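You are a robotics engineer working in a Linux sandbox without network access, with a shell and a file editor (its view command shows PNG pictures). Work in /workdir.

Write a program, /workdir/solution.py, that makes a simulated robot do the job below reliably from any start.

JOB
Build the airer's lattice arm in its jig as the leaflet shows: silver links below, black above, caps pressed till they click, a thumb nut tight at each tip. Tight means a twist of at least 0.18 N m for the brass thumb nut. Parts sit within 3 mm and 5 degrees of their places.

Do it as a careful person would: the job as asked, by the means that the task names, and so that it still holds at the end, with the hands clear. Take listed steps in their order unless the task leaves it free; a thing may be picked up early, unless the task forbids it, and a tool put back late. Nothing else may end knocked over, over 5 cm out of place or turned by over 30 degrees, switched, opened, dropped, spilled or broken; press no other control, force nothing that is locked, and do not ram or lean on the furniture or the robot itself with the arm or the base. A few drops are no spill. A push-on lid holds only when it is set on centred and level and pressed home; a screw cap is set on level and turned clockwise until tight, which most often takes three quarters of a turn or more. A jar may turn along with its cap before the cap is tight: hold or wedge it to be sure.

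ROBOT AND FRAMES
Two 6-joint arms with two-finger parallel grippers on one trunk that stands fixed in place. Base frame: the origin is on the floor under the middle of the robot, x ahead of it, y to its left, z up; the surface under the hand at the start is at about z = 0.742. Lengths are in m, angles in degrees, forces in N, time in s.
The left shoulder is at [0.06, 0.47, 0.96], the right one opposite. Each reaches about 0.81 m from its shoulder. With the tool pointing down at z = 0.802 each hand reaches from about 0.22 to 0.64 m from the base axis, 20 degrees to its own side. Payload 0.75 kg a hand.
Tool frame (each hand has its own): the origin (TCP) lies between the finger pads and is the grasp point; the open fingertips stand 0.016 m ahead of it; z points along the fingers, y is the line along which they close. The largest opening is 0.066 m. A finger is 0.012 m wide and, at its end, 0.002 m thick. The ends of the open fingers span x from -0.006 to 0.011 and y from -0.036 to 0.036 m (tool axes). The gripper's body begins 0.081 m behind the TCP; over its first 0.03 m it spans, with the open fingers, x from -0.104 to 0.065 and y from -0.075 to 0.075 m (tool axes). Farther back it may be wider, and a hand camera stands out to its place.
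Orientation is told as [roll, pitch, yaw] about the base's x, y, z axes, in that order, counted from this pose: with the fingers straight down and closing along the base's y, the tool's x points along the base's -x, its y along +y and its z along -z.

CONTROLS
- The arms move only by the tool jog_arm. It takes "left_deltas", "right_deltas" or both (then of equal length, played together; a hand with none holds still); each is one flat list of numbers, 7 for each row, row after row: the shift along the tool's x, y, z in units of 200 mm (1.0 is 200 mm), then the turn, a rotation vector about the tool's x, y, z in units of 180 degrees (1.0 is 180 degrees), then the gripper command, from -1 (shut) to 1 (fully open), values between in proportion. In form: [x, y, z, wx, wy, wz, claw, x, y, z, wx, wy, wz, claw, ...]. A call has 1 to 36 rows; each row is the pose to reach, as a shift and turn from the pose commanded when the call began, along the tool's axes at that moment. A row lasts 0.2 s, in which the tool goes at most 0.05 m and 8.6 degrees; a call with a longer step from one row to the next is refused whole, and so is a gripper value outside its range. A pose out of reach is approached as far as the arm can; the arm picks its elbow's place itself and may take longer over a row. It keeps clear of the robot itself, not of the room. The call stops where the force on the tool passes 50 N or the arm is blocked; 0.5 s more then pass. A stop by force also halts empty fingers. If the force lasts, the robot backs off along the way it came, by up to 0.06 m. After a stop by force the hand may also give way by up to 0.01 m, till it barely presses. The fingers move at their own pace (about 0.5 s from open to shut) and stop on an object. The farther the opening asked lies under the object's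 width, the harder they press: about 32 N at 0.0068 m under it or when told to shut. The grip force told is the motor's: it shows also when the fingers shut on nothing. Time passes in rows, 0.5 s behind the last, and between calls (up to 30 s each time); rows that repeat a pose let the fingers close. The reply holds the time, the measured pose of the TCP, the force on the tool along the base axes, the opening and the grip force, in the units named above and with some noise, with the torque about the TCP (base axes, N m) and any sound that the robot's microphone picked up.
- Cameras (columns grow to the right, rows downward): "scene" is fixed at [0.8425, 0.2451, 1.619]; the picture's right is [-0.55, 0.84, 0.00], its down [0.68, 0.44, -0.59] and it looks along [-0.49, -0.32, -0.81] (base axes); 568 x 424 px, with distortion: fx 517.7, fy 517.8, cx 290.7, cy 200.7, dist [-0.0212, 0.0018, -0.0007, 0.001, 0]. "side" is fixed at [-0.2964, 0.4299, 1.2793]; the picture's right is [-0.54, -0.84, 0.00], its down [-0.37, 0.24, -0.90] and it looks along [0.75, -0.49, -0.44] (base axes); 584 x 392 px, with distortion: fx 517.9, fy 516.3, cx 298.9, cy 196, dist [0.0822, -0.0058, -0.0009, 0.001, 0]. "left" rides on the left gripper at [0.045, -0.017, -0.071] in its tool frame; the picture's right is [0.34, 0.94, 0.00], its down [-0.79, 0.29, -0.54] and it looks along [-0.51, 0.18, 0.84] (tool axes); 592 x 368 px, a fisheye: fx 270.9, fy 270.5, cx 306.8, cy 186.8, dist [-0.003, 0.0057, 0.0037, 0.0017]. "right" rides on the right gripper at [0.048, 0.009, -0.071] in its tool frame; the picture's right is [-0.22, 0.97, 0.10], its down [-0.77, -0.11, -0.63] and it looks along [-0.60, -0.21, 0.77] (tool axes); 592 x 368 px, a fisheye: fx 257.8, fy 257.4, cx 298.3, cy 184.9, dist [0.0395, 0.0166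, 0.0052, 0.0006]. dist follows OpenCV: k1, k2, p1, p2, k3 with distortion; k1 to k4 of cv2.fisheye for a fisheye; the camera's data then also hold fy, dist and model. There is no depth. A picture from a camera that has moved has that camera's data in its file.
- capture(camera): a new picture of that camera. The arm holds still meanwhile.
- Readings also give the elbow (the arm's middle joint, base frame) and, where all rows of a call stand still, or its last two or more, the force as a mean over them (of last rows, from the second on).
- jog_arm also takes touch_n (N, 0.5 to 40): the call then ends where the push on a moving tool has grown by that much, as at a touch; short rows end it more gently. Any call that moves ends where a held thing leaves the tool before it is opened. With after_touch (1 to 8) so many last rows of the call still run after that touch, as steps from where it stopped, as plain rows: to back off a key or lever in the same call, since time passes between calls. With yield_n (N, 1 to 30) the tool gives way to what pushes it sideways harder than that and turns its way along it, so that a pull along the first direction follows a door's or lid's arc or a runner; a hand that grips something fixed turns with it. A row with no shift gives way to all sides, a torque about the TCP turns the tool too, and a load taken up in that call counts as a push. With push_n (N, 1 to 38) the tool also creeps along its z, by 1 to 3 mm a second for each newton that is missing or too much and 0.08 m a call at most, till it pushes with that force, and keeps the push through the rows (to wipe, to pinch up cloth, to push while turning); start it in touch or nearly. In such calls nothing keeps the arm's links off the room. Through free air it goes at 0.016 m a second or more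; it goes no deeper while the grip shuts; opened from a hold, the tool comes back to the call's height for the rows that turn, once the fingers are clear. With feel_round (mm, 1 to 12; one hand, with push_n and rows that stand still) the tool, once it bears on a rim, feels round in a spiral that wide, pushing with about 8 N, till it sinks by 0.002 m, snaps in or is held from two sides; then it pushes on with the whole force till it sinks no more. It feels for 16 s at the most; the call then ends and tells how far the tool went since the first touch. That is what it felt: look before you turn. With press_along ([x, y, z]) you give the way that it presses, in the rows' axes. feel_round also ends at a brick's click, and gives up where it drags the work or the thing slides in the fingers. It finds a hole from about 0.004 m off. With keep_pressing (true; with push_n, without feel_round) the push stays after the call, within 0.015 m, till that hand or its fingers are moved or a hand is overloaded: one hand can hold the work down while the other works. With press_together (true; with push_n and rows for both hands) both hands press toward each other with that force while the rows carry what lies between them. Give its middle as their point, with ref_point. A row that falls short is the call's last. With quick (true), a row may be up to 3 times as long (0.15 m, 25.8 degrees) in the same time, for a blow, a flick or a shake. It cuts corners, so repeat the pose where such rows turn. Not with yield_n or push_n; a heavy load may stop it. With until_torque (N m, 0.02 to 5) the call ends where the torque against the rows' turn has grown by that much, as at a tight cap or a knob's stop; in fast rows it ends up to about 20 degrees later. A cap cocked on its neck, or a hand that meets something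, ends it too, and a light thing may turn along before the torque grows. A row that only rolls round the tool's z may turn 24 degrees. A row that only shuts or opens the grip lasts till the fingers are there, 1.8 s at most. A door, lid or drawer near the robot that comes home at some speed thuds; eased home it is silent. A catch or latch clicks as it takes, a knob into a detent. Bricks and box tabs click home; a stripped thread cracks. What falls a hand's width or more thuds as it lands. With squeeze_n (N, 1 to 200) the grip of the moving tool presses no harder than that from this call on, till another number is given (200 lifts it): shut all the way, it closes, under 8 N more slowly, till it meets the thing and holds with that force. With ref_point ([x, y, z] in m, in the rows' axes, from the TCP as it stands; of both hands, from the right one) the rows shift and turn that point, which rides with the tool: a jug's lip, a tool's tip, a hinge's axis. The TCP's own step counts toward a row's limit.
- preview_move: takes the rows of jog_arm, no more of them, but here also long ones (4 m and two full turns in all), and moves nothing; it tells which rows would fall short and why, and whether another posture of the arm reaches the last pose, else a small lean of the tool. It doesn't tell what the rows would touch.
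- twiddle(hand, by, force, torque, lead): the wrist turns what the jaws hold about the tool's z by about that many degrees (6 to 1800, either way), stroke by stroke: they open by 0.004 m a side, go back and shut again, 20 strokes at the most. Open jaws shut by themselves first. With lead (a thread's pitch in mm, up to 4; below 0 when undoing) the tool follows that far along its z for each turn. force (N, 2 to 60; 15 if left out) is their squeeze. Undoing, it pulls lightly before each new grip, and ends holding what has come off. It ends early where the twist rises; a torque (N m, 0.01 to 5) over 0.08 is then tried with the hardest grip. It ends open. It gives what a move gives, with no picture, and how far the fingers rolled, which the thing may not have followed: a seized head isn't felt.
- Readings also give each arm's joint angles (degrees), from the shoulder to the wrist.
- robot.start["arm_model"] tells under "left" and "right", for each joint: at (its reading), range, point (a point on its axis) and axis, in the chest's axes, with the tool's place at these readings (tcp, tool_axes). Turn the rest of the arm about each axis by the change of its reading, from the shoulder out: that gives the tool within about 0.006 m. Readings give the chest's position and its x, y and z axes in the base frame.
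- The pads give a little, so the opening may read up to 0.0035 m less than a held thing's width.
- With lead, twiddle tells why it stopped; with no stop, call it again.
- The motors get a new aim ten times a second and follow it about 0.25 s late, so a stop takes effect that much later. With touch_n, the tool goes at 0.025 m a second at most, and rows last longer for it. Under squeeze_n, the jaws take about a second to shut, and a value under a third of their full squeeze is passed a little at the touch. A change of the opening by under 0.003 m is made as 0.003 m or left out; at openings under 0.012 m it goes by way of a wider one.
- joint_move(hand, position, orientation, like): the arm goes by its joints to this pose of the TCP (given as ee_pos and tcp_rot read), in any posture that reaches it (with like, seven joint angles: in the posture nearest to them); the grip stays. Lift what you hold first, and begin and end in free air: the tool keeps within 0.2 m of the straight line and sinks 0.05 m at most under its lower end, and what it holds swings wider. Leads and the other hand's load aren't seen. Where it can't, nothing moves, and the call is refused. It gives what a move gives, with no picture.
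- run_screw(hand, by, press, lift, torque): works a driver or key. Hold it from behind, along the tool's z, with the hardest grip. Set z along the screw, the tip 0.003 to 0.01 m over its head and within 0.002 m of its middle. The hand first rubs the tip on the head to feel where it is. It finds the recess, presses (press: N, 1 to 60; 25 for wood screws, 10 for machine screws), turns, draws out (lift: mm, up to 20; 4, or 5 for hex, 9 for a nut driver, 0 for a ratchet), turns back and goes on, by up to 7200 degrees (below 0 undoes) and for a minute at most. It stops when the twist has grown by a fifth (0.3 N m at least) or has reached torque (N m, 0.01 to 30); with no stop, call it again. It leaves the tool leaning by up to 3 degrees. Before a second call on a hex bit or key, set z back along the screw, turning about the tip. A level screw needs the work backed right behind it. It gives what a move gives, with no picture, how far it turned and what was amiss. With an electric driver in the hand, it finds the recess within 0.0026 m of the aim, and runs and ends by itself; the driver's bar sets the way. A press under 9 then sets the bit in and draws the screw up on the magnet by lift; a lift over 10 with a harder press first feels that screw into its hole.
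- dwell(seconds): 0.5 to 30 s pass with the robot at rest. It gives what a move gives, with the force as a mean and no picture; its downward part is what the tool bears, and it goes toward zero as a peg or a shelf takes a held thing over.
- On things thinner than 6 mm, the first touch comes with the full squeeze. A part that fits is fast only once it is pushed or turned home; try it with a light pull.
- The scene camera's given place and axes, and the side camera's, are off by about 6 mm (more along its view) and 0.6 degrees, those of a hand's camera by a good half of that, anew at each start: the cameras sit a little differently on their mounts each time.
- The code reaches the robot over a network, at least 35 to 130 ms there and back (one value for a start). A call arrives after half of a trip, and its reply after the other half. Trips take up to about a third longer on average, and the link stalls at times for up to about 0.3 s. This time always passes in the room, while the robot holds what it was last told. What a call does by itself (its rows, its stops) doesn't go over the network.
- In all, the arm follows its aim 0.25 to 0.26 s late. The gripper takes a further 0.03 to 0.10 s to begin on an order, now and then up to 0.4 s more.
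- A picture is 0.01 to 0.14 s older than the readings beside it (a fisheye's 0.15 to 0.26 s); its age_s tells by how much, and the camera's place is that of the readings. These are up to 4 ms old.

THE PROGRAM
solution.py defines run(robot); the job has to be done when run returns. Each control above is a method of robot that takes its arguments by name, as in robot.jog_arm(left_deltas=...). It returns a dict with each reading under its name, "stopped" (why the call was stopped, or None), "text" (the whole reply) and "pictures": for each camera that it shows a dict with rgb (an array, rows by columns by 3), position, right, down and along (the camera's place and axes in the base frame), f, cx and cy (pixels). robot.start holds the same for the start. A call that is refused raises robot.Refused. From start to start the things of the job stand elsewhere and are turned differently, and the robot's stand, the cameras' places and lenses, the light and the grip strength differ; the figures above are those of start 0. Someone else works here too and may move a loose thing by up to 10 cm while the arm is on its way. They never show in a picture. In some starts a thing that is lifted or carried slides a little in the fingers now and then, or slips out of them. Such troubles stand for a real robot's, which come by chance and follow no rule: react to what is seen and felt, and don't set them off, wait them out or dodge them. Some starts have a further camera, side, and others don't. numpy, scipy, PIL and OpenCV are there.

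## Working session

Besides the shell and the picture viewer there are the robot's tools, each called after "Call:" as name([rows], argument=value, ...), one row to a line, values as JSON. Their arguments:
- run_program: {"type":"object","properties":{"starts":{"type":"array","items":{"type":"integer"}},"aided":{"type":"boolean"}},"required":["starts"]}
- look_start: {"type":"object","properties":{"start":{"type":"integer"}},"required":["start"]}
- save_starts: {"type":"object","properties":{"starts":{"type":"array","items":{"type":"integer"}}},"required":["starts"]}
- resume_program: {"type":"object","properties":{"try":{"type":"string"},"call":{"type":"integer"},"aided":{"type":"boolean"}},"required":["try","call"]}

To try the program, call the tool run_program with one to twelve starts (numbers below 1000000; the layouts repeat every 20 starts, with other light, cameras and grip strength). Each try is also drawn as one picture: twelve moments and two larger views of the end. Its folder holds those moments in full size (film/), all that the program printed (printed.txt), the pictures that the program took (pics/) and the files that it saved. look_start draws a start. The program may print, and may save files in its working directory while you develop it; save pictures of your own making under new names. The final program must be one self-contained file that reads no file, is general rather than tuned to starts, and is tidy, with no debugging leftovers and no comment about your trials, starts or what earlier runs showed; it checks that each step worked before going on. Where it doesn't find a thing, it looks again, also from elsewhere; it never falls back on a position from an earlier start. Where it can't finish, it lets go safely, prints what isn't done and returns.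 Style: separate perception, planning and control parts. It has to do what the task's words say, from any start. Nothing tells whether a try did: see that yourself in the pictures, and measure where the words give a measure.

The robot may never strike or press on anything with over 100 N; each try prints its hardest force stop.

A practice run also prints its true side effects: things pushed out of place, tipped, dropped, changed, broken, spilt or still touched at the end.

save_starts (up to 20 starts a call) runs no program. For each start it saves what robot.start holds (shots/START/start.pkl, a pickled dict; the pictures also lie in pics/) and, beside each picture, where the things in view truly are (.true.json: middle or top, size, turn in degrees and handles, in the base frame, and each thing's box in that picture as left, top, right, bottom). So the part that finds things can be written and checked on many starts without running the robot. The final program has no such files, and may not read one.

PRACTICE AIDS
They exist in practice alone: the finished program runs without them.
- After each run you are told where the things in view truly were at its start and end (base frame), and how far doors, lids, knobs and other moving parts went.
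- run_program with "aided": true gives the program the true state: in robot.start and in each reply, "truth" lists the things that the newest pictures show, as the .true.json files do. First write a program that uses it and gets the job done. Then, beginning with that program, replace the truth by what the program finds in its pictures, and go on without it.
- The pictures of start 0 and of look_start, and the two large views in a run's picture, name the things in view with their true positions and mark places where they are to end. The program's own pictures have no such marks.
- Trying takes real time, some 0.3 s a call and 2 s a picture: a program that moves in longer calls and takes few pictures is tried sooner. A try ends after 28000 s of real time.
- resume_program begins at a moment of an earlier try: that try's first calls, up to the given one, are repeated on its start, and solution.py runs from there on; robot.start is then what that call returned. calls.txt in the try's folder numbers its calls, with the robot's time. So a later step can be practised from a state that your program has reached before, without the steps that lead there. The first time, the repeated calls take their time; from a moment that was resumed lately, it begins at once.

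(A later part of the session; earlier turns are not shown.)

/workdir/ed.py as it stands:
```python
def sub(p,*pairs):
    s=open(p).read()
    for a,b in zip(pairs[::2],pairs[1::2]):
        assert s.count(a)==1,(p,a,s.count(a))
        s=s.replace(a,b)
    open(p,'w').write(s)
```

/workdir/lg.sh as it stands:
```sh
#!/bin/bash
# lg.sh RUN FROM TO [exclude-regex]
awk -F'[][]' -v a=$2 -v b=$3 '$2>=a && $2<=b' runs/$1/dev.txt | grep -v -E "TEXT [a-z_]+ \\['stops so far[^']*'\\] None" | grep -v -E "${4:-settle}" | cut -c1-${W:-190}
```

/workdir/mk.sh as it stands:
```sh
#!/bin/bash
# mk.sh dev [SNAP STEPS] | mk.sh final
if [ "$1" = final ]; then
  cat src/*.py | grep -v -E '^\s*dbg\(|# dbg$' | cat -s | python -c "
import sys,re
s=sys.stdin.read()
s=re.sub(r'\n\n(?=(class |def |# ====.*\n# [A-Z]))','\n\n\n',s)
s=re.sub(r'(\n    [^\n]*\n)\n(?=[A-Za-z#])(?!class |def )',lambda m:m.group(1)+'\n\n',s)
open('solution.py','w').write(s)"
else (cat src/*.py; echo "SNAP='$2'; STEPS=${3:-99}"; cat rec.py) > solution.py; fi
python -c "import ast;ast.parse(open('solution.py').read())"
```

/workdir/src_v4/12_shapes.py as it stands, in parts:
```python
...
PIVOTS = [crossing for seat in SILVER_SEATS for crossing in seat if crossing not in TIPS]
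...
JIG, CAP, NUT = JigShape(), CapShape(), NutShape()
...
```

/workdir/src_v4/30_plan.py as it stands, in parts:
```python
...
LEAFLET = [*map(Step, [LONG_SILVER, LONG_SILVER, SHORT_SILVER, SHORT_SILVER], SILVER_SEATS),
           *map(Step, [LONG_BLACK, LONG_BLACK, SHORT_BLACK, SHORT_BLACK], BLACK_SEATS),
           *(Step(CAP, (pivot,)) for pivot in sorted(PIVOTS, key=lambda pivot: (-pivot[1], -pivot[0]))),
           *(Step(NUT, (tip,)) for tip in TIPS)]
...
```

```bash
cd /workdir && cat src/40_control.py
```

```text
# =============================================================================
# Control
# =============================================================================

class Interrupted(Failed):
    """A call ended before its last row."""


class Microphone:
    """Counts how often caps are heard to snap on and to pop off again."""

    def __init__(self):
        self.snaps = self.pops = 0

    def listen(self, reply):
        sounds = " ".join(line for line in reply["text"].splitlines() if line.startswith("heard"))
        self.snaps += sounds.count("snap")
        self.pops += sounds.count("pop")
        return reply


class Friction:
    """How far a joint's command has to lie from where the joint is to come to rest."""

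    FORWARD = np.array([0.13, -0.25, 0.05, 0.16, 0.2, 0.18]) * DEG
    BACKWARD = np.array([-0.13, -2.6, -0.75, -0.16, -0.2, -0.18]) * DEG
    SCATTER = np.array([0.07, 0.07, 0.17, 0.14, 0.16, 0.2]) * DEG
    LEEWAY = 0.3 * DEG

    def __init__(self, arm):
        self.arm = arm
        self.learnt = np.zeros((3, 6))

    def lead(self, q, ways):
        """The lead at posture q for joints that go forward (1) or backward (-1), or stay (0)."""
        _, points, axes = self.arm.frames(q)
        upper, fore, tool = np.cross([unit(points[2] - points[1]), axes[3], axes[5]], -UP)
        sag = -DEG * np.array([0, (1.2 * upper + 0.8 * fore + 0.16 * tool) @ axes[1] - 1.6,
                               (1.2 * fore + 0.24 * tool) @ axes[2] - 1.08,
                               0.55 * tool @ axes[3], 0.45 * tool @ axes[4], 0])
        drift, forward, backward = self.learnt + [sag, self.FORWARD, self.BACKWARD]
        resting = np.maximum((forward + backward) / 2, forward - 0.6 * DEG)
        return drift + np.select([ways > 0, ways < 0], [forward, backward], resting)

    def learn(self, before, after, aim, ways):
        """Takes in how the joints came to rest after a free move, also those that moved unasked."""
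        ways = np.where((ways == 0) & (abs(after - before) > 0.15 * DEG), np.sign(after - before), ways)
        surplus = np.clip(aim - after - self.lead(after, ways), -0.5 * DEG, 0.5 * DEG)
        moved = (after - before) * ways > 0.06 * DEG
        surplus *= moved | (surplus * ways > 0)
        drift, forward, backward = self.learnt
        self.learnt = np.clip([0.9 * drift + 0.25 * surplus, 0.99 * forward + 0.1 * surplus * (ways > 0),
                               0.99 * backward + 0.1 * surplus * (ways < 0)], -self.LEEWAY, self.LEEWAY)


class Hand:
    """Moves one hand to true poses, making up for the joints' friction and sag."""

    STIFFNESS = np.array([200, 235, 400, 100, 180, 10.4])

    def __init__(self, robot, side, calibration, microphone):
        self.robot, self.side, self.calibration, self.microphone = robot, side, calibration, microphone
        self.arm = calibration.arms[side]
        self.friction = Friction(self.arm)
        self.claw = 1.0
        self.trim = Pose()
        self._read(robot.start)
        self.aim, self.aim_known = self.joints, False

    @property
    def pose(self):
        return self.trim @ self.calibration.tool(self.side, self.joints)

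    def seen_at(self, pose):
        """Corrects the hand's pose, for moves nearby, by what its camera showed."""
        self.trim = pose @ self.calibration.tool(self.side, self.joints).inverse()

    def _posture(self, pose):
        return self.calibration.joints(self.side, self.trim.inverse() @ pose)

    def _rates(self, focus):
        return jacobian(lambda turns: (self.pose @ Pose(focus)).step_to(
            self.trim @ self.calibration.tool(self.side, self.joints + turns) @ Pose(focus)), np.zeros(6), [1e-5] * 6)[1]

    def _read(self, reply):
        self.joints = self.arm.read_joints(reply)
        self.opening = reply[self.side + "_gripper_width"]
        self.force = np.array(reply[self.side + "_force"])  # dbg
        self.twist = reply[self.side + "_moment"][2]
        self.microphone.listen(reply)

    def _lose_aim(self):
        self.aim, self.aim_known = self.joints + self.friction.lead(self.joints, np.zeros(6)), False

    def _regain_aim(self):
        """Makes the commanded pose known again by an absolute move on the spot."""
        if self.aim_known:
            return
        pose = self.arm.pose(self.aim)
        angles = Rotation.from_matrix(pose.R @ rot_y(np.pi)).as_euler("xyz", degrees=True)
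        try:
            reply = self.robot.joint_move(hand=self.side, position=pose.p.tolist(), orientation=angles.tolist())
        except self.robot.Refused:
            return
        self._read(reply)
        self.aim_known = not reply["stopped"]

    def _play(self, aims, rest=0):
        """Commands these joint angles one after the other, then rests for some rows."""
        rows, last = [], self.aim
        for aim in aims:
            step = self.arm.pose(last).step_to(self.arm.pose(aim))
            row_turn = (22 if np.array_equal(aim[:5], last[:5]) else 8) * DEG
            count = int(max(norm(step[:3]) / 0.045, max(norm(step[3:]), *abs(aim - last)) / row_turn)) + 1
            rows += list(np.linspace(last, aim, count + 1)[1:])
            last = aim
        rows += [last] * rest
        for first in range(0, len(rows), 36):
            start, deltas = self.arm.pose(self.aim).inverse(), []
            for aim in rows[first:first + 36]:
                step = start @ self.arm.pose(aim)
                deltas += np.round(np.r_[step.p / 0.2, rotvec(step.R) / np.pi, self.claw], 8).tolist()
            reply = self.robot.jog_arm(**{self.side + "_deltas": deltas})
            self._read(reply)
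            self.aim = aim
            if reply["stopped"] or "out of reach" in reply["text"]:
                self._lose_aim()
                raise Interrupted(f"the {self.side} hand was stopped: {reply['stopped'] or 'out of reach'}")

    def _follow(self, path, rest):
        """Takes the joints along a path of postures."""
        aims, last, ways = [], self.joints, np.zeros(6)
        turned_at = self.joints
        for q in path:
            new = np.where(abs(q - last) > 0.03 * DEG, np.sign(q - last), ways)
            turned_at = np.where(new != ways, last, turned_at)
            if not aims:
                aims.append(last + self.friction.lead(last, new))
            aims.append(q + self.friction.lead(q, new))
            last, ways = q, new
        self._play(aims, rest)
        self.friction.learn(turned_at, self.joints, self.aim, ways * (abs(last - turned_at) > 0.5 * DEG))

    def travel(self, goal):
        """Goes through free air to a pose, turning about the vertical the way that the wrist allows."""
        self._regain_aim()
        self.trim = Pose()
        start, turns = self.pose, self._posture(goal) - self.joints
        by_joints = turns[0] - turns[5]
        yaw = by_joints + wrap(Pose(R=goal.R @ start.R.T).yaw - by_joints)
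        tilt = rotvec(rot_z(-yaw) @ goal.R @ start.R.T)
        count = int(max(norm(goal.p - start.p) / 0.025, np.hypot(yaw, norm(tilt)) / (5 * DEG))) + 2
        shares = (1 - np.cos(np.linspace(0, np.pi, count + 1)[1:])) / 2
        self._follow([self._posture(Pose(start.p + share * (goal.p - start.p),
                                         rot_z(share * yaw) @ rot(share * tilt) @ start.R))
                      for share in shares], rest=2)
        self._regain_aim()

    def glide(self, goal, focus=(0, 0, 0), pace=0.008, turn_pace=4 * DEG, rest=1):
        """Moves to a pose so that the focus, a point of the tool, goes in a straight line."""
        start, end = self.pose @ Pose(focus), goal @ Pose(focus)
        step = start.step_to(end)
        count = int(max(norm(step[:3]) / pace, norm(step[3:]) / turn_pace)) + 1
        poses = (start.nudged(step * k / count) @ Pose(focus).inverse() for k in range(1, count + 1))
        self._follow([self._posture(pose) for pose in poses], rest)

    def miss(self, goal, focus):
        """The shift of the focus and the turn that are left to a goal."""
        return (self.pose @ Pose(focus)).step_to(goal @ Pose(focus))

    def nudge(self, miss, focus, tolerance, free=True):
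        """One small move, by those joints that make up most of the miss for the least scatter."""
        rates = self._rates(focus) / tolerance[:, None]
        wanted = miss / tolerance
        best, turns = np.inf, None
        for chosen in grid(*[[0, 1]] * 6)[1:]:
            part = rates * chosen
            trial = np.linalg.solve(part.T @ part + np.eye(6) / (4 * DEG) ** 2, part.T @ wanted)
            left = abs(part @ trial - wanted)
            cost = np.sum(left ** 2 + 10 * np.maximum(0, left - 0.7) ** 2) + np.sum((part * Friction.SCATTER) ** 2)
            if cost < best:
                best, turns = cost, trial
        before, ways = self.joints, np.sign(turns)
        self._play([before + turns + self.friction.lead(before, ways)])
        if free:
            self.friction.learn(before, self.joints, self.aim, ways)

    def settle(self, goal, focus, tolerance, tries=16):
        """Nudges until the miss is within the tolerance, which widens slowly; tells if it got there."""
        for attempt in range(tries):
            miss = self.miss(goal, focus)
            share = miss / tolerance
            dbg('  settle',miss[:3]*1e3,miss[3:]/DEG)
            if max(norm(share[:2]), abs(share[2:]).max()) < 1 + 0.6 * attempt / tries:
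                return True
            self.nudge(miss, focus, tolerance)
        return False

    def sink(self, goal, focus, tolerance, stride=2.5 * MM):
        """Goes down toward a goal in short steps until something bears the hand; tells the height left."""
        stalls, miss = 0, self.miss(goal, focus)
        while stalls < 3 and miss[2] < 1.5 * MM:
            before = miss[2]
            miss[2] = -stride * (1 + 0.7 * stalls)
            self.nudge(miss, focus, tolerance, free=False)
            miss = self.miss(goal, focus)
            dbg('  sink',miss[:3]*1e3,miss[3:]/DEG,self.force)
            stalls = stalls + 1 if miss[2] - before < 0.5 * MM else 0
        return -miss[2]

    def press(self, pose, force, sideways=(0, 0)):
        """Presses down, and sideways, with so many newtons at the pose's place and the hand's present height."""
        q = self._posture(pose.raised(self.pose.p[2] - pose.p[2]))
        levers = self.trim.R @ self.calibration.base().R @ self.arm.rates(q, Fingers.PAD)[:3]
        ways = -np.sign(levers[2]) * (abs(levers[2]) > 0.03)
        self._play([q + self.friction.lead(q, ways) + np.r_[sideways, -force] @ levers / self.STIFFNESS])

    def unwind(self):
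        """Rolls the wrist anticlockwise, as far as it goes."""
        self._play([np.r_[self.aim[:5], -160 * DEG]])

    def wind(self, centre, lead, stride, torque):
        """Screws clockwise about an upright axis, as far as the wrist goes; tells if the torque was reached."""
        start, focus, angle, twists = self.pose, self.pose.inverse()(centre), 0, [0, 0, 0]
        while self.joints[5] < 145 * DEG and angle < 2 * np.pi:
            angle += min(stride, 162 * DEG - self.joints[5]) if twists[-1] < 0.45 * torque else 5 * DEG
            screwed = Pose(centre, rot_z(-angle)).raised(-lead * angle / (2 * np.pi))
            self.glide(screwed @ start.shifted(-centre), focus, turn_pace=7.2 * DEG, rest=0)
            twists.append(self.twist)
            dbg('  wind', round(angle / DEG), self.twist, round((self.aim - self.joints)[5] / DEG, 2), self.force, round(self.opening * 1e3, 1))
            if self.twist > torque or min(twists[-4:]) > 0.75 * torque:
                return True
        return False

    def open_to(self, opening):
        self.claw = float(np.clip(2 * opening / HandCamera.FULL_OPENING - 1, -1, 1))
        self._play([self.aim], rest=2)

    def holds(self, thing):
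        return self.claw == -1 and -5 * MM < self.opening - thing.width < 1.5 * MM


class Rig:
    """Both hands and their cameras.  One hand at a time is over the bench."""

    BENCH_LEVEL = 0.757
    PICTURE_AGE = 0.26

    def __init__(self, robot):
        self.robot, self.microphone, self.side = robot, Microphone(), None
        self.calibration = Calibration({side: ArmModel(side, robot.start) for side in SIDES})
        self.hands = {side: Hand(robot, side, self.calibration, self.microphone) for side in SIDES}
        self.cameras = {side: HandCamera(side, robot.start, self.calibration) for side in SIDES}

    @property
    def hand(self):
        return self.hands[self.side]

    def _capture(self, camera):
        """A picture from after the last move had ended."""
        time.sleep(self.PICTURE_AGE)
        return self.microphone.listen(self.robot.capture(camera=camera))["pictures"][camera]

    def _park(self, side):
        self.hands[side].travel(self.calibration.base() @ mirrored(side, 0.3, 0.36, 0.93, -20, 0))

    def get_bearings(self):
        """Finds the jig roughly with the fixed cameras, once the hands are out of their way."""
        first = {side: (self.robot.start["pictures"][side], hand.joints, hand.opening)
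                 for side, hand in self.hands.items()}
        for side in SIDES:
            self._park(side)
        cameras = [camera for camera in ("scene", "side") if camera in self.robot.start["pictures"]]
        for names in (cameras, cameras + list(SIDES)):
            pictures = [Picture(self._capture(name)) for name in names]
            rough = find_jig([View(picture, picture.told) for picture in pictures], self.BENCH_LEVEL)
            if rough:
                break
        else:
            raise Failed("the jig was not found")
        self.calibration.rough_jig = rough
        for side in SIDES:
            self.cameras[side].view(*first[side], things=())

    def use(self, side):
        """Parks the hand that is over the bench, unless it is this one."""
        if self.side not in (None, side):
            self._park(self.side)
        self.side = side

    def look(self, things=(), held=None):
        """A view from where the hand is."""
        view = self.cameras[self.side].view(self._capture(self.side), self.hand.joints, self.hand.opening, things, held)
        self.hand.seen_at(view.tool)
        keep(self, view, things, held)  # dbg
        return view

    def look_from(self, side, tool, things=()):
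        """A view from a pose, or from as near to it as the hand gets."""
        self.use(side)
        with contextlib.suppress(Interrupted):
            self.hand.travel(tool)
        return self.look(things)
```

```bash
cd /workdir && cat src/50_job.py
```

```text
# =============================================================================
# The job
# =============================================================================

class Scout:
    """Takes the cameras round to find the things."""

    OVER_JIG = [(-0.01, 0.05, 0.12, -45, 22), (0, 0.12, 0.09, -90, 15), (0, 0.15, 0.08, 45, 0)]
    OVER_KIT = [(-0.13, 0.07, 0.17, 0, -6), (-0.03, 0.28, 0.18, 0, -16), (-0.04, 0.34, 0.14, -90, 0)]
    ROUND = grid([-0.16, 0], [-0.36, -0.22, -0.07, 0.07, 0.22, 0.36], [0])

    def __init__(self, rig, planner):
        self.rig, self.planner, self.bench = rig, planner, None

    def survey(self):
        """Calibrates both hands over the jig, and finds the board and the kit."""
        left, right = ([self.rig.look_from(side, mirrored(side, *pose))
                        for pose in self.OVER_JIG + self.OVER_KIT][len(self.OVER_JIG):] for side in SIDES)
        overviews = left[:2] + right[:2]
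        self.bench = Bench(Board(overviews, self.rig.calibration.jig))
        for shape in Bench.KIT:
            for views in (left[1:], right[1:]) if shape.is_link else (overviews, right[:2] + left[:2]):
                self.bench.note_level_things(shape, views)
            self._follow_leads(shape, overviews, [])
        return self.bench

    def _follow_leads(self, shape, views, tried):
        """Has a close look at the likeliest places in the views while things of this shape are missing."""
        count = self.bench.missing(shape)
        leads = [lead for view in views for lead in itertools.islice(self.bench.leads(shape, view), 2 * count)]
        for score, lead in sorted(leads, key=lambda lead: -lead[0]):
            known = [other for other in self.bench.things + tried if other.shape is shape]
            if self.bench.missing(shape) and all(norm((lead.middle - other.middle)[:2]) > 0.01 for other in known):
                dbg('follow', shape.name, ps(lead.pose), round(score, 2))
                tried.append(lead)
                self.inspect(lead)

    def inspect(self, guess):
        """Looks closely at a place, and notes the thing if it lies there."""
        views = []
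        for _ in range(2 if guess.shape.is_link else 3):
            viewpoint = self.planner.viewpoint(guess, self.rig.side, views)
            if not viewpoint:
                return
            views.append(self.rig.look_from(*viewpoint, self.bench.things))
            if len(views) == 1:
                leads = itertools.islice(self.bench.leads(guess.shape, views[0]), 8)
                guess = min((lead for _, lead in leads if guess.distance(lead.middle) < 0.04), default=None,
                            key=lambda lead: norm(lead.middle - guess.middle))
                if not guess:
                    return
        self.bench.identify(guess, views)

    def search(self, near):
        """Looks round a point, and then farther and farther from it, until nothing is missing."""
        tried = []
        for point in [near, *sorted(self.ROUND, key=lambda point: norm(point - near))]:
            view = self.rig.look_from(*self.planner.lookout(point, self.rig.side), self.bench.things)
            self.bench.review(view)
            for shape in Bench.KIT:
                self._follow_leads(shape, [view], tried)
            if not any(map(self.bench.missing, Bench.KIT)):
                return

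    def seated_link(self, goal):
        """The link as two views show it in its seat, or None if it doesn't sit there."""
        things = self.bench.things + [goal]
        views = [self.rig.look(things)]
        views.append(self.rig.look_from(*self.planner.viewpoint(goal, self.rig.side, views), things))
        return self.bench.seated(goal, views)


class Fitter:
    """Takes a thing, brings it to its place and fixes it there."""

    CLICK_FORCES = range(2, 43, 4)
    TIGHT = 0.32
    FEELERS = np.array([0, 0, 1.2, -1.2, 2.2]) * MM

    def __init__(self, rig, planner, bench):
        self.rig, self.planner, self.bench = rig, planner, bench
        self.held = self.origin = None

    def _confirm(self, thing):
        if not self.bench.confirm(thing, self.rig.look(self.bench.things)):
            raise Failed(f"the {thing.shape.name} does not lie as it was seen")

    def take(self, move):
        """Shuts the fingers on the thing, with a look from above and another from close by."""
        self.rig.use(move.side)
        hand, thing, opening = self.rig.hand, move.thing, Planner.opening(move.thing)
        thing.pose = move.start.pose

        def tool():
            return off_ground(thing.pose @ move.grip, opening, self.bench.board)

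        hand.travel(above(tool() @ Pose((0.015 * thing.shape.is_link, 0, 0))))
        self._confirm(thing)
        hand.open_to(opening)
        hand.glide(tool().raised(16 * MM))
        hand.settle(tool().raised(16 * MM), Fingers.PAD, spread(1.2, 3, 1.5, 1.5))
        self._confirm(thing)
        self.bench.forget(thing)
        hand.glide(tool().raised(3 * MM), pace=4 * MM)
        hand.settle(tool(), Fingers.PAD, spread(0.6, 0.5, 1, 1))
        if norm(hand.miss(tool(), Fingers.PAD)[:3]) > 2.5 * MM:
            raise Failed(f"the fingers did not get round the {thing.shape.name}")
        before = hand.pose
        hand.open_to(0)
        dbg('shut', round(hand.opening * 1e3, 1), round(thing.width * 1e3, 1), hand.miss(tool(), Fingers.PAD)[:3] * 1e3)
        if not hand.holds(thing):
            raise Failed(f"the fingers missed the {thing.shape.name}")
        self.held = pinched(thing, before.raised(min(0, hand.pose.p[2] - before.p[2])))

    def _track(self, just_taken=False):
        """Checks that the thing is still in the fingers, and sees how it sits there."""
        if not self.rig.hand.holds(self.held):
            raise Failed(f"the {self.held.shape.name} slipped out of the fingers")
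        self.held = in_hand(self.held, self.rig.look(self.bench.things, self.held), just_taken)

    def _tool_at(self, goal):
        return goal.pose @ self.held.pose.inverse()

    def bring(self, goal, snug):
        """Lifts the held thing and lowers it at the goal.

        A snug goal has pins or sockets to meet.  If they are missed, the hand feels to and fro along the
        line of its camera's sight, in which the thing's place is least sure.
        """
        hand = self.rig.hand
        self.origin = hand.pose
        hand.glide(self.origin.raised(12 * MM), pace=4 * MM)
        self._track(just_taken=True)
        hand.glide(above(self.origin))
        hand.travel(above(self._tool_at(goal)))
        entry = Obstacles(self.bench.board, self.bench.things).entry(goal)
        tolerance = spread(0.4, 1, 0.8, 0.35) if goal.shape.is_link else spread(0.35, 1, 1.5, 10)
        tolerance = tolerance * (1 if snug else 3)
        for feeler in self.FEELERS:
            hand.glide(self._tool_at(goal).raised(entry + 7 * MM), self.held.pose.p)
            self._track()
            tool, focus = self._tool_at(goal), self.held.pose.p
            tool = tool.shifted(feeler * rot_z(tool.yaw)[:, 0])
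            hand.settle(tool.raised(entry + 4.5 * MM), focus, 2 * tolerance)
            hand.settle(tool.raised(entry + 2.5 * MM), focus, tolerance)
            left = hand.sink(tool, focus, tolerance)
            dbg('left', round(left * 1e3, 1), 'entry', round(entry * 1e3, 1))
            if left < goal.shape.slack or not snug:
                self.origin = None
                return
        raise Failed(f"the {goal.shape.name} did not go down in its place")

    def click(self, snaps_before):
        """Presses the held cap harder and harder until it snaps on, and leans against any drift off the pin."""
        hand, microphone = self.rig.hand, self.rig.microphone
        pose, sideways = hand.pose, np.zeros(2)
        for force in self.CLICK_FORCES:
            if microphone.snaps > snaps_before:
                break
            hand.press(pose, force, sideways)
            sideways += 3 / MM * hand.miss(pose, Fingers.PAD)[:2]
            dbg('  press', force, hand.miss(pose, Fingers.PAD)[:3] * 1e3, hand.force, sideways)

    def tighten(self, goal):
        """Runs the held nut down its stud, stroke by stroke; tells if it got tight on the link."""
        hand = self.rig.hand
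        grip = self.planner.grips(hand.side, goal)[0][1]
        hand.press(hand.pose, 0)
        centre = hand.pose(self.held.pose.p)
        self.held = goal.at(grip.inverse())
        for _ in range(14):
            hand.open_to(0.05)
            hand.unwind()
            guess = goal.at(Pose(np.r_[goal.pose.p[:2], centre[2]]))
            sighting = Sighting(guess, [self.rig.look(self.bench.things + [guess])], (), spread(0.5, 3, 0.5, 1))
            dbg('NUT', ps(sighting.thing.pose), ps(goal.pose), sighting.count, round(sighting.share, 2))
            if sighting.share < 0.4:
                return False
            centre = sighting.thing.pose.p
            hand.settle(Pose(centre, rot_z((hand.pose @ self.held.pose).yaw)) @ grip, self.held.pose.p,
                        spread(0.5, 0.7, 1, 5))
            hand.open_to(0)
            if not hand.holds(goal):
                return False
            nearly_down = centre[2] - goal.pose.p[2] < 3.6 * MM
            if hand.wind(centre, NUT.lead, (14 if nearly_down else 80) * DEG, self.TIGHT) and nearly_down:
                return True
        return False

    def release(self):
        """Opens the fingers and draws them up; gives the thing that they held, as it was left."""
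        hand = self.rig.hand
        tool, held, self.held, self.origin = hand.pose, self.held, None, None
        if held:
            hand.press(tool, 2 * (held.shape is CAP))
        hand.open_to(Planner.opening(held) if held else hand.opening + 6 * MM)
        hand.glide(tool.raised(20 * MM), pace=5 * MM)
        hand.claw = 1.0
        hand.glide(above(tool.raised(22 * MM)), rest=2)
        self.rig.calibration.loosen(0.5 * MM)
        return held and Thing(held.shape, tool @ held.pose, held.scale)

    def let_go(self):
        """Frees the hand after a trouble; a thing that it carries goes back where it came from."""
        hand, origin, self.origin = self.rig.hand, self.origin, None
        if origin and hand.holds(self.held):
            hand.glide(above(hand.pose))
            hand.travel(above(origin))
            hand.glide(origin.raised(10 * MM))
            hand.sink(origin, Fingers.PAD, spread(1, 1, 2, 2))
        self.release()


class Job:
    """Follows the leaflet step by step."""

    ATTEMPTS = 12

    def __init__(self, robot):
        self.troubles = Failed, robot.Refused
        self.rig = Rig(robot)
        self.planner = Planner(self.rig.calibration)
        self.scout = Scout(self.rig, self.planner)
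        self.bench = self.fitter = None

    @property
    def open_steps(self):
        return [step for step in LEAFLET if not self.bench or step not in self.bench.fitted]

    @property
    def clicks_wanting(self):
        """By how many the fitted caps outnumber those that, by ear, have snapped on and stayed on."""
        microphone = self.rig.microphone
        return len(PIVOTS) - sum(step.shape is CAP for step in self.open_steps) - microphone.snaps + microphone.pops

    def build(self):
        """Tries each step until it is done; after a trouble it frees the hand and looks where things are now."""
        self.rig.get_bearings()
        self.bench = self.scout.survey()
        self.fitter = Fitter(self.rig, self.planner, self.bench)
        self.go_on()  # dbg
    def go_on(self):  # dbg
        attempts, trouble = Counter(), None
        while self.open_steps:
            step = self.open_steps[0]
            attempts[step] or snapshot(self)  # dbg
            attempts[step] += 1
            if attempts[step] > self.ATTEMPTS:
                raise Failed(trouble or f"no {step.shape.name} could be brought to its place")
            try:
                if trouble:
                    self.fitter.let_go()
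                if trouble or self.bench.missing(step.shape):
                    self.scout.search(self.rig.hand.pose.p)
                trouble = None
                self._advance(self.open_steps[0])
                self._mend()
            except self.troubles as error:
                dbg('!!! TROUBLE', error)
                trouble = error
                self.planner.setbacks.append((self.rig.side, self.rig.hand.pose))

    def _advance(self, step):
        """Makes the next move of a step: into the arm, or to a spot from where that is easier."""
        goal = seat(step, self.bench)
        move = self.planner.next_move(goal, self.bench)
        final = move.goal.sits_in(goal)
        dbg('=== PLAN', goal.shape.name, move.side, round(move.cost, 1), 'lean', round(180 - move.grip.tilt / DEG), move.grip.p * 1e3, final, ps(move.start.pose), ps(move.goal.pose))
        self.fitter.take(move)
        snaps = self.rig.microphone.snaps
        if not move.start.sits_in(goal):
            self.fitter.bring(move.goal, snug=final)
        if final:
            self.bench.fitted[step] = self._fix(move.goal, snaps)
            self.planner.setbacks.clear()
        else:
            self.scout.inspect(self.fitter.release())

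    def _fix(self, goal, snaps_before):
        """Finishes the fitting of the held thing, lets go of it and checks it."""
        if goal.shape.is_link:
            self.fitter.release()
            link = self.scout.seated_link(goal)
            if not link:
                raise Failed(f"the {goal.shape.name} does not sit in its place")
            return link
        fast = False
        with contextlib.suppress(Interrupted):
            fast = self.fitter.tighten(goal) if goal.shape is NUT else self.fitter.click(snaps_before)
        thing = self.fitter.release()
        if goal.shape is CAP:
            fast = self.rig.microphone.snaps > snaps_before or self.clicks_wanting < 0
        if not fast:
            self.bench.loose.append(thing)
            raise Failed(f"a {goal.shape.name} sits in its place but is not fast")
        return goal

    def _mend(self):
        """Presses the fitted caps again, the latest first, until one that was heard to pop has snapped back."""
        for step, cap in reversed(list(self.bench.fitted.items())):
            if step.shape is CAP and self.clicks_wanting > 0:
                for hold in self.planner.holds(cap, Obstacles(self.bench.board, self.bench.others(cap)))[:1]:
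                    self.fitter.take(hold)
                    self.bench.fitted[step] = cap
                    self.fitter.click(self.rig.microphone.snaps)
                    self.fitter.release()

    def withdraw(self):
        if self.fitter:
            self.fitter.let_go()
        self.rig.use(None)

    def report(self):
        left = Counter(step.shape for step in self.open_steps)
        left[CAP] += max(0, self.clicks_wanting)
        if +left:
            return "Not fitted: " + ", ".join(f"{count} x {shape.name}" for shape, count in (+left).items()) + "."
        return "The lattice arm is built: 8 links seated, 8 caps clicked, 2 thumb nuts tight."


def run(robot):
    job = Job(robot)
    for part in (job.build, job.withdraw):
        try:
            part()
        except job.troubles as trouble:
            print(f"Stopped: {trouble}.")
    print(job.report())
```

```bash
cd /workdir && ./mk.sh dev /workdir/runs/020_start14/snap557.pkl 3 && cat rec.py
```

```text
# ---- dev recorder ----
import pickle as _pk, time as _tm, traceback as _tb
np.set_printoptions(precision=2,legacy='1.25',suppress=True,linewidth=200)
_OUT=open('dev.txt','w')
def dbg(*a):
    print(f'[{len(Rec.log)-1}]',*a,file=_OUT,flush=True)
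    if a[0]=='!!! TROUBLE': print(len(Rec.log)-1,*a[1:])
class Rec:
    log=[]
    def __init__(s,robot): s.r=robot; s.start=robot.start; s.Refused=robot.Refused; s.log.append(('start',{},robot.start))
    def __getattr__(s,name):
        def call(**k):
            try: r=getattr(s.r,name)(**k)
            except s.r.Refused as e: dbg('REFUSED',name,e); raise
            s.log.append((name,k,r))
            extra=[l for l in r['text'].split('\n') if not l.startswith(('time_s','left_','right_','chest','taken','stops so far')) and 'joints allow' not in l]
            if extra or r['stopped']: dbg('TEXT',name,extra,r['stopped'])
            return r
        return call
_run=run
def run(robot):
    try: _run(Rec(robot))
    except Exception: dbg(_tb.format_exc()); print(_tb.format_exc()[-600:])
    finally: dbg('cpu',_tm.process_time()); _pk.dump(Rec.log,open('log.pkl','wb')); _pk.dump(_KEEP,open('keep.pkl','wb'))
def ps(p): return '(%.1f %.1f %.1f y%.1f t%.1f)'%(*(p.p*1e3),p.yaw/DEG,p.tilt/DEG)
_KEEP={}
def _raw(t): return t and (t.shape.name,t.pose.p,t.pose.R,t.scale)
def keep(rig,v,things,held):
    C=rig.cameras[rig.side]; d=rig.calibration.tool(rig.side,rig.hand.joints).step_to(v.tool)
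    dbg('look',rig.side,C.saw_jig,C.fit.count,round(C.fit.share,2),d[:3]*1e3,d[3:]/DEG)
    _KEEP[len(Rec.log)-1]=dict(cam=(v.camera.p,v.camera.R),tool=(v.tool.p,v.tool.R),things=[_raw(t) for t in things],held=_raw(held),usable=np.packbits(v.picture.usable),white=v.picture.white)
class _P(_pk.Pickler):
    def persistent_id(s,o):
        if isinstance(o,Rec): return 'robot'
        if o is s.refused: return 'refused'
        if isinstance(o,type) and globals().get(o.__name__) is o: return o.__name__
        if isinstance(o,np.ndarray) and o.size>1e5:
            if id(o) not in _BIG: _BIG[id(o)]=(len(_BIG),o); np.savez_compressed(f'big{len(_BIG)-1}.npz',a=np.clip(o+.5*(o.dtype!=np.uint8),0,255).astype(np.uint8))
            return ('big',_BIG[id(o)][0],str(o.dtype))
        for n in('JIG','CAP','NUT','LONG_SILVER','SHORT_SILVER','LONG_BLACK','SHORT_BLACK'):
            if o is globals()[n]: return n
_BIG={}
def snapshot(J):
    with open(f'snap{len(Rec.log)-1}.pkl','wb') as f: p=_P(f); p.refused=J.troubles[1]; p.dump(J)
    dbg('SNAP',len(J.bench.fitted))
def upgrade(J):
    m=J.rig.microphone
    if hasattr(m,'clicks'): m.snaps,m.pops=m.clicks,0; del m.clicks
    for h in J.rig.hands.values():
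        f=h.friction
        if not hasattr(f,'learnt'): f.learnt=np.array([f.drift,f.forward-f.FORWARD,f.backward-f.BACKWARD])
def restore(robot,path):
    class U(_pk.Unpickler):
        def persistent_load(s,n):
            if isinstance(n,tuple): return np.load(path[:path.rindex('/')]+f'/big{n[1]}.npz')['a'].astype(n[2])
            return robot if n=='robot' else robot.Refused if n=='refused' else globals()[n]
    return U(open(path,'rb')).load()
if globals().get('SNAP'):
    def _run(robot):
        J=restore(robot,SNAP); upgrade(J); del LEAFLET[len(J.bench.fitted)+STEPS:]
        try: J.go_on()
        finally: J.withdraw()
```

Call:
resume_program(try="020_start14", call=557, aided=false)

```text
start 14: the program ran to its end; ended at 1531 s after 620 calls; force stops 0; side effects: none; picture: runs/022_start14/film.png
truly, at the start (base frame, m): long silver link middle [0.517, 0.318, 0.777], turned 92.0 degrees; long silver link middle [0.469, 0.326, 0.777], turned 87.0 degrees; short silver link middle [0.422, 0.329, 0.778], turned 66.0 degrees; short silver link middle [0.376, 0.332, 0.778], turned 87.0 degrees; long black link middle [0.481, -0.298, 0.772], turned -91.0 degrees; long black link middle [0.436, -0.301, 0.772], turned -77.0 degrees; short black link middle [0.388, -0.3, 0.772], turned 78.0 degrees; short black link middle [0.337, -0.29, 0.772], turned -92.0 degrees; red pivot cap middle [0.323, 0.11, 0.763], turned -50.0 degrees; red pivot cap middle [0.308, 0.076, 0.751], turned 53.0 degrees; red pivot cap middle [0.291, 0.027, 0.751], turned 46.0 degrees; red pivot cap middle [0.291, -0.077, 0.751], turned 68.0 degrees; red pivot cap middle [0.388, 0.139, 0.763], turned 2.0 degrees; red pivot cap middle [0.384, 0.043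, 0.763], turned -132.0 degrees; brass thumb nut middle [0.352, 0.167, 0.762], turned 22.0 degrees; red pivot cap middle [0.366, -0.019, 0.763], turned -111.0 degrees
truly, at the end (base frame, m): long silver link middle [0.469, -0.044, 0.782], turned 127.0 degrees; long silver link middle [0.475, 0.066, 0.782], turned 127.0 degrees; short silver link middle [0.503, 0.148, 0.784], turned -53.0 degrees; short silver link middle [0.441, -0.126, 0.784], turned 127.0 degrees; long black link middle [0.476, 0.067, 0.783], turned -133.0 degrees; long black link middle [0.469, -0.044, 0.783], turned -133.0 degrees; short black link middle [0.487, -0.128, 0.783], turned -133.0 degrees; short black link middle [0.456, 0.15, 0.783], turned 46.0 degrees; red pivot cap middle [0.432, 0.124, 0.791], turned 39.0 degrees; red pivot cap middle [0.475, 0.066, 0.791], turned 10.0 degrees; red pivot cap middle [0.426, 0.014, 0.791], turned 37.0 degrees; red pivot cap middle [0.291, -0.077, 0.751], turned 68.0 degrees; red pivot cap middle [0.525, 0.119, 0.791], turned 30.0 degrees; red pivot cap middle [0.518, 0.008, 0.791], turned -150.0 degrees; brass thumb nut middle [0.352, 0.167, 0.762], turned 22.0 degrees; red pivot cap middle [0.469, -0.044, 0.791], turned -120.0 degrees
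```

```bash
cd /workdir && ./lg.sh 022_start14 0 200 'settle|look' | cut -c1-200
```

```text
[0] SNAP 11
[0] === PLAN cap right 4.4 lean 30 [-4.16  0.   20.18] True (-90.8 24.9 -6.1 y60.0 t0.0) (46.9 0.1 20.9 y45.0 t0.0)
[3] confirm cap 48 0.96 [ 0.21 -0.78 -0.42] [-0.03 -0.14 -0.  ] [ 0. -0. -0.] 0.96
[6] confirm cap 53 0.96 [ 0.29  0.14 -0.3 ] [ 0.48 -0.34 -0.01] [-0.  0.  0.] 0.82
[9] shut 13.3 14.1 [-0.35 -0.93 -0.73]
[11] track 27 0.93 [ 0.16  0.02 -0.  ] | slid 29 1.0 [-0.06 -0.06  0.45] [-0.    0.01  0.  ] 
[15] track 25 0.86 [-0.02 -0.02 -0.  ] | slid 28 0.97 [-0.41 -0.07  1.11] [-0.    0.83  0.  ] 
[21]   sink [  0.49  -0.04 -11.97] [ 0.64 -0.7   0.37] [-3.8 -4.4  1.3]
[22]   sink [ -0.41  -1.19 -10.87] [ 0.89  0.09 -1.12] [-3.2 -3.   2.2]
[23]   sink [-0.03 -0.42 -7.62] [ 0.84 -0.35 -0.23] [-7.3 -6.5  2.5]
[24]   sink [-0.81 -0.4  -7.73] [ 0.97  0.02 -0.6 ] [ 0.1 -0.3  4. ]
[25]   sink [-1.11 -0.5  -7.82] [ 0.18 -0.64  1.31] [0.4 0.8 4. ]
[26]   sink [-1.25 -0.55 -7.71] [ 0.3  -0.45  0.94] [-4.6 -6.   5.6]
[26] left 7.7 entry 10.3
[28] track 27 0.93 [-0.03  0.05 -0.  ] | slid 28 0.97 [-0.3  -0.09  0.77] [-0.    1.18  0.  ] 
[42]   sink [ -1.    -0.53 -10.52] [ 0.44 -0.55  1.17] [-8.3 -9.4  1.2]
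[43]   sink [-0.3  -0.83 -8.05] [ 0.75 -0.66  0.65] [-8.6 -8.3  1.3]
[44]   sink [-0.77 -1.18 -8.17] [ 1.09 -0.31 -0.31] [ -7.5 -11.2   2.1]
[45]   sink [-0.75 -1.2  -8.17] [ 1.06 -0.34 -0.31] [-7.3 -8.1  3.7]
[46]   sink [-0.81 -1.26 -8.18] [ 1.05 -0.33 -0.31] [-9.3 -9.6  4.6]
[46] left 8.2 entry 10.3
[48] track 27 0.93 [ 0.01 -0.01 -0.01] | slid 28 0.97 [-0.24 -0.03  0.69] [-0.    1.31  0.  ] 
[61]   sink [ -0.02   0.31 -12.22] [ 1.05 -1.22  0.57] [-4.5 -4.8  1. ]
[62]   sink [ -0.17   0.   -10.78] [ 0.95 -1.18  0.59] [-3.2 -3.   2.3]
[63]   sink [ -0.28  -0.21 -10.88] [ 0.7  -1.31  1.03] [-2.  -2.   1.9]
[64]   sink [-0.69 -0.63 -9.73] [ 0.66 -1.17  0.9 ] [0.6 0.4 2.1]
[65]   sink [-0.2   0.11 -7.21] [ 0.94 -1.34  0.88] [-7.3 -8.8  1.8]
[66]   sink [-0.41 -0.03 -4.47] [ 1.09 -1.47  0.89] [-3.8 -4.3  1.5]
[67]   sink [-0.01  0.27 -3.06] [ 1.31 -1.48  0.46] [-7.7 -8.8  1.7]
[68]   sink [-0.45 -0.53 -1.86] [ 1.23 -1.5   0.49] [-2.1 -1.5  2.5]
[69]   sink [-0.97 -1.08 -1.68] [ 1.04 -1.27  0.42] [-4.8 -5.8  2.8]
[70]   sink [-1.32 -1.27 -1.74] [ 1.03 -1.25  0.43] [ -8.3 -11.1   4.6]
[71]   sink [-1.38 -1.34 -1.84] [ 1.01 -1.23  0.43] [-0.2 -1.7  5.1]
[71] left 1.8 entry 10.3
[72]   press 2 [0.12 0.41 0.1 ] [-7.3 -8.1  4.6] [0.36 1.23]
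[73]   press 6 [-0.57 -0.05  0.29] [-0.4 -1.5 13.7] [-1.35  1.09]
[74]   press 10 [-0.29  0.12  0.39] [ 1.6 -1.8 13.4] [-2.21  1.44]
[75]   press 14 [-0.1   0.19  0.37] [-4.4 -6.9 16.7] [-2.51  2.  ]
[76]   press 18 [-0.21  0.1   0.73] [ 4.7  3.4 23.7] [-3.15  2.29]
[77]   press 22 [-0.2   0.02  0.7 ] [ 3.4 -0.2 25.2] [-3.74  2.36]
[78] TEXT jog_arm ['heard: snap'] None
[78]   press 26 [0.01 0.24 1.72] [ 6.   1.6 29.5] [-3.72  3.08]
[84] confirm cap 34 1.0 [ 0.3  -0.21 -0.03] [ 0.01  0.   -0.  ] [-0. -0. -0.] 1.0
[87] confirm cap 35 0.97 [ 0.05  0.12 -0.04] [ 0.05  0.1  -0.  ] [-0. -0. -0.] 0.94
[93] shut 13.3 14.1 [ 0.27  0.52 -0.27]
[94]   press 2 [0.23 0.05 0.12] [-6.4 -7.5  4.7] [0.69 0.14]
[95]   press 6 [0.16 0.02 0.12] [0.2 1.7 6.8] [1.16 0.19]
[96]   press 10 [ 0.07 -0.08  0.21] [-2.7 -1.5 13.4] [ 1.38 -0.06]
[97]   press 14 [-0.22 -0.23  0.24] [-5.  -6.2 15.9] [ 0.73 -0.74]
[98]   press 18 [-0.34 -0.31  0.42] [ 4.   4.7 23.5] [-0.3  -1.67]
[99]   press 22 [-0.35 -0.28  0.45] [ 6.9  9.1 27.4] [-1.35 -2.5 ]
[100]   press 26 [-0.35 -0.2   0.46] [ 2.6  3.6 27.4] [-2.4  -3.11]
[101]   press 30 [-0.14  0.07  0.5 ] [-0.4 -1.1 30.6] [-2.8 -2.9]
[102]   press 34 [-0.07  0.08  0.51] [ 2.   1.  31.9] [-3.01 -2.64]
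[103]   press 38 [0.29 0.5  0.8 ] [ 0.8 -1.  32.5] [-2.13 -1.14]
[104]   press 42 [0.46 0.62 2.09] [ 4.6  3.2 35. ] [-0.74  0.73]
[111] confirm cap 33 1.0 [0.09 0.11 0.06] [-0.01  0.01  0.  ] [-0.  0. -0.] 1.0
[114] confirm cap 32 0.91 [-0.02  0.05  0.08] [0.03 0.02 0.  ] [-0.  0.  0.] 1.0
[117] shut 13.0 14.1 [-0.23  0.73  0.25]
[118]   press 2 [ 0.05 -0.13  0.  ] [-2.8  3.1  6.1] [ 0.14 -0.38]
[119]   press 6 [-0.09 -0.09 -0.02] [-3.5  4.5 12.5] [-0.14 -0.66]
[120]   press 10 [-0.08 -0.2  -0.17] [-2.   2.4 13.7] [-0.39 -1.26]
[121]   press 14 [-0.22 -0.28 -0.14] [ 1.6  0.5 19. ] [-1.04 -2.11]
[122]   press 18 [-0.23 -0.27 -0.  ] [-0.9  2.8 20.3] [-1.74 -2.91]
[123]   press 22 [-0.22 -0.37 -0.15] [-0.4  5.  22.2] [-2.39 -4.02]
[124]   press 26 [-0.16 -0.41 -0.15] [ 0.6  4.9 25.6] [-2.89 -5.26]
[125]   press 30 [-0.13 -0.39  0.57] [ 8.8 -0.7 32. ] [-3.27 -6.42]
[126]   press 34 [-0.23 -0.35  1.24] [ 0.9  7.1 31.8] [-3.97 -7.46]
[127]   press 38 [ 0.57 -0.1   1.24] [-0.1  9.1 34.8] [-2.26 -7.76]
[128]   press 42 [ 0.46 -0.03  1.25] [ 4.7  3.8 37.7] [-0.88 -7.86]
[134] confirm cap 28 0.93 [0.28 1.32 0.11] [0.01 0.02 0.  ] [ 0.  0. -0.] 1.0
[137] confirm cap 32 0.97 [ 0.   -0.03  0.08] [0.01 0.03 0.  ] [ 0.  0. -0.] 1.0
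[147] shut 13.3 14.1 [-0.28 -0.12 -0.05]
[148]   press 2 [-0.21  0.19  0.12] [ 0.   2.  10.9] [-0.63  0.56]
[149]   press 6 [-0.3   0.09  0.03] [ 0.5  0.  11.9] [-1.52  0.83]
[150]   press 10 [-0.3   0.    0.03] [ 2.9 -2.7 13.5] [-2.43  0.84]
[151]   press 14 [-0.48  0.01  0.01] [ 3.3 -1.3 20. ] [-3.88  0.87]
[152]   press 18 [-0.38 -0.08 -0.14] [ 5.4 -2.6 22.7] [-5.02  0.63]
[153]   press 22 [-0.45 -0.22 -0.01] [ 8.1 -3.6 28.1] [-6.36 -0.04]
[154]   press 26 [-0.45 -0.22 -0.1 ] [ 5.6  0.1 30. ] [-7.72 -0.7 ]
[155]   press 30 [ 0.77 -0.12  0.72] [ 4.2  1.1 27. ] [-5.4  -1.04]
[156]   press 34 [ 0.77 -0.12  0.72] [ 5.  -0.7 32.5] [-3.08 -1.39]
[157]   press 38 [ 0.87 -0.11  1.08] [-0.2  2.9 33.2] [-0.46 -1.73]
[158]   press 42 [ 0.75 -0.09  1.45] [ 2.6 -0.7 39.1] [ 1.8  -2.01]
[164] confirm cap 32 1.0 [-0.04  0.33 -0.04] [-0.  0. -0.] [ 0. -0. -0.] 1.0
[170] confirm cap 33 1.0 [0.1  0.15 0.01] [-0.04  0.16 -0.  ] [-0. -0. -0.] 1.0
[176] shut 13.0 14.1 [ 0.56  0.02 -0.36]
[177]   press 2 [-0.03 -0.14 -0.09] [0.2 0.8 2.8] [-0.09 -0.41]
[178]   press 6 [-0.22 -0.17 -0.08] [ 5.4 -4.6 10. ] [-0.76 -0.93]
[179]   press 10 [-0.26 -0.29  0.04] [ 3.9 -2.8 17.3] [-1.54 -1.79]
[180]   press 14 [-0.3  -0.38 -0.  ] [ 9.2 -4.  20. ] [-2.45 -2.95]
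[181]   press 18 [-0.3  -0.48 -0.06] [ 7.7 -0.3 22.1] [-3.34 -4.4 ]
[182]   press 22 [-0.24 -0.61 -0.14] [ 7.7 -0.4 25. ] [-4.05 -6.23]
[183]   press 26 [-0.5  -0.64  0.07] [ 3.7  4.5 32.1] [-5.54 -8.15]
[184]   press 30 [-0.27 -0.63  0.11] [ 7.5  3.7 32.6] [ -6.34 -10.04]
[185]   press 34 [-0.24 -0.58  0.01] [ 2.1 10.2 34.8] [ -7.07 -11.78]
[186]   press 38 [-0.12 -0.5  -0.01] [12.9  3.7 37.5] [ -7.44 -13.27]
[187]   press 42 [-0.17 -0.6   0.21] [14.7  3.8 45.6] [ -7.94 -15.08]
[191] SNAP 12
[191] === PLAN cap right 1.4 lean 15 [-0.06  0.   19.73] True (-182.4 3.9 -17.8 y63.7 t0.0) (-46.2 0.2 20.9 y60.0 t0.0)
[194] confirm cap 42 0.98 [ 0.04  0.   -0.1 ] [ 0.94 -1.26 -0.  ] [ 0. -0. -0.] 0.99
[198] confirm cap 54 0.98 [-0.85  1.17 -0.04] [ 1.88 -1.43 -0.  ] [-0. -0. -0.] 0.9
```

```bash
cd /workdir && grep -n -E "heard|SNAP|TROUBLE" runs/020_start14/dev.txt | head -40; ./lg.sh 022_start14 190 700 'settle|look|sink|confirm|track' | cut -c1-160 | grep -v -E "press (2|6|10|14|18|22|26|30|34|38) "
```

```text
43:[45] SNAP 0
85:[90] SNAP 1
120:[127] SNAP 2
169:[179] SNAP 3
206:[218] SNAP 4
244:[259] SNAP 5
284:[302] SNAP 6
347:[371] SNAP 7
390:[416] SNAP 8
433:[458] TEXT jog_arm ['heard: snap'] None
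435:[462] SNAP 9
480:[505] TEXT jog_arm ['heard: snap'] None
482:[509] SNAP 10
528:[553] TEXT jog_arm ['heard: snap'] None
530:[557] SNAP 11
569:[595] TEXT jog_arm ['heard: pop'] None
573:[597] !!! TROUBLE the right hand was stopped: stopped in row 1 (right hand): the force on the tool passed its limit at 50 N (the readings are from after the stop); the commanded pose is now the measured one
681:[725] !!! TROUBLE the cap did not go down in its place
831:[900] !!! TROUBLE the cap did not go down in its place
969:[1062] !!! TROUBLE the cap did not go down in its place
1079:[1194] !!! TROUBLE the cap did not go down in its place
1230:[1371] !!! TROUBLE the cap did not go down in its place
1349:[1514] !!! TROUBLE the cap did not go down in its place
1509:[1702] !!! TROUBLE the cap did not go down in its place
1661:[1881] !!! TROUBLE the cap did not go down in its place
1663:[1883] !!! TROUBLE the left hand was stopped: out of reach
1863:[2127] !!! TROUBLE the cap did not go down in its place
[191] SNAP 12
[191] === PLAN cap right 1.4 lean 15 [-0.06  0.   19.73] True (-182.4 3.9 -17.8 y63.7 t0.0) (-46.2 0.2 20.9 y60.0 t0.0)
[208] shut 13.0 14.1 [0.12 0.37 0.5 ]
[227] left 9.4 entry 10.3
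[240] left 1.9 entry 10.3
[248] TEXT jog_arm ['heard: snap'] None
[264] shut 13.0 14.1 [-0.46 -0.65 -0.09]
[275]   press 42 [0.07 0.66 2.53] [ 6.6  5.9 40.4] [-2.16  1.18]
[298] shut 12.8 14.1 [-0.34 -0.15  0.05]
[309]   press 42 [ 0.38 -0.22  1.15] [ 3.2  3.2 34.2] [ 0.52 -8.27]
[324] shut 13.3 14.1 [-0.57 -0.03 -0.76]
[335]   press 42 [0.75 0.03 2.1 ] [ 7.7  2.7 34.9] [-3.37 -7.77]
[356] shut 13.0 14.1 [0.3  0.14 0.12]
[367]   press 42 [-0.31 -0.77  1.09] [ 5.7 10.1 42.6] [-11.93 -12.5 ]
[390] shut 13.0 14.1 [-0.03 -0.39 -0.25]
[401]   press 42 [0.24 0.16 1.84] [-0.9 -4.2 36.2] [-3.78  0.85]
[405] SNAP 13
[405] === PLAN cap right 0.9 lean 10 [ 1.2   0.   19.31] True (-104.6 -38.2 -6.1 y60.0 t0.0) (0.4 -55.6 20.9 y45.0 t0.0)
[414] shut 13.0 14.1 [ 0.57  1.27 -0.06]
[443] left 1.8 entry 10.3
[450] TEXT jog_arm ['heard: snap'] None
[465] shut 12.8 14.1 [-0.04  0.23  0.35]
[476]   press 42 [0.07 0.23 1.93] [ 5.1  2.2 39.6] [1.23 4.26]
[489] shut 13.0 14.1 [-0.19 -1.09 -0.09]
[500]   press 42 [0.56 0.44 1.86] [ 1.  -0.8 35. ] [1.63 4.31]
[518] shut 13.0 14.1 [ 0.44 -0.29 -0.11]
[529]   press 42 [ 0.33 -0.15  1.64] [ 6.3  5.8 41.7] [ -1.71 -11.34]
[543] shut 13.3 14.1 [ 0.17  0.41 -0.21]
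[554]   press 42 [ 0.11 -0.11  1.78] [ 7.6  3.4 37.3] [ -3.5  -10.19]
[568] shut 13.0 14.1 [-0.39 -0.7  -0.04]
[579]   press 42 [-0.17 -0.61  1.66] [11.9  1.5 44.9] [-7.14 -9.45]
[601] shut 12.8 14.1 [ 0.17 -0.19 -0.1 ]
[612]   press 42 [0.12 0.72 3.25] [ 4.3  2.2 43.8] [-0.43  3.21]
[620] cpu 17.927073078
```

```bash
cd /workdir && python - <<'E'
from ed import sub
sub('src/50_job.py','''        microphone = self.rig.microphone
        return len(PIVOTS) - sum(step.shape is CAP for step in self.open_steps) - microphone.snaps + microphone.pops
''','''        fitted = sum(step.shape is CAP and step not in self.open_steps for step in LEAFLET)
        return fitted - self.rig.microphone.snaps + self.rig.microphone.pops
''')
E
./mk.sh dev
```

```text
(no output)
```

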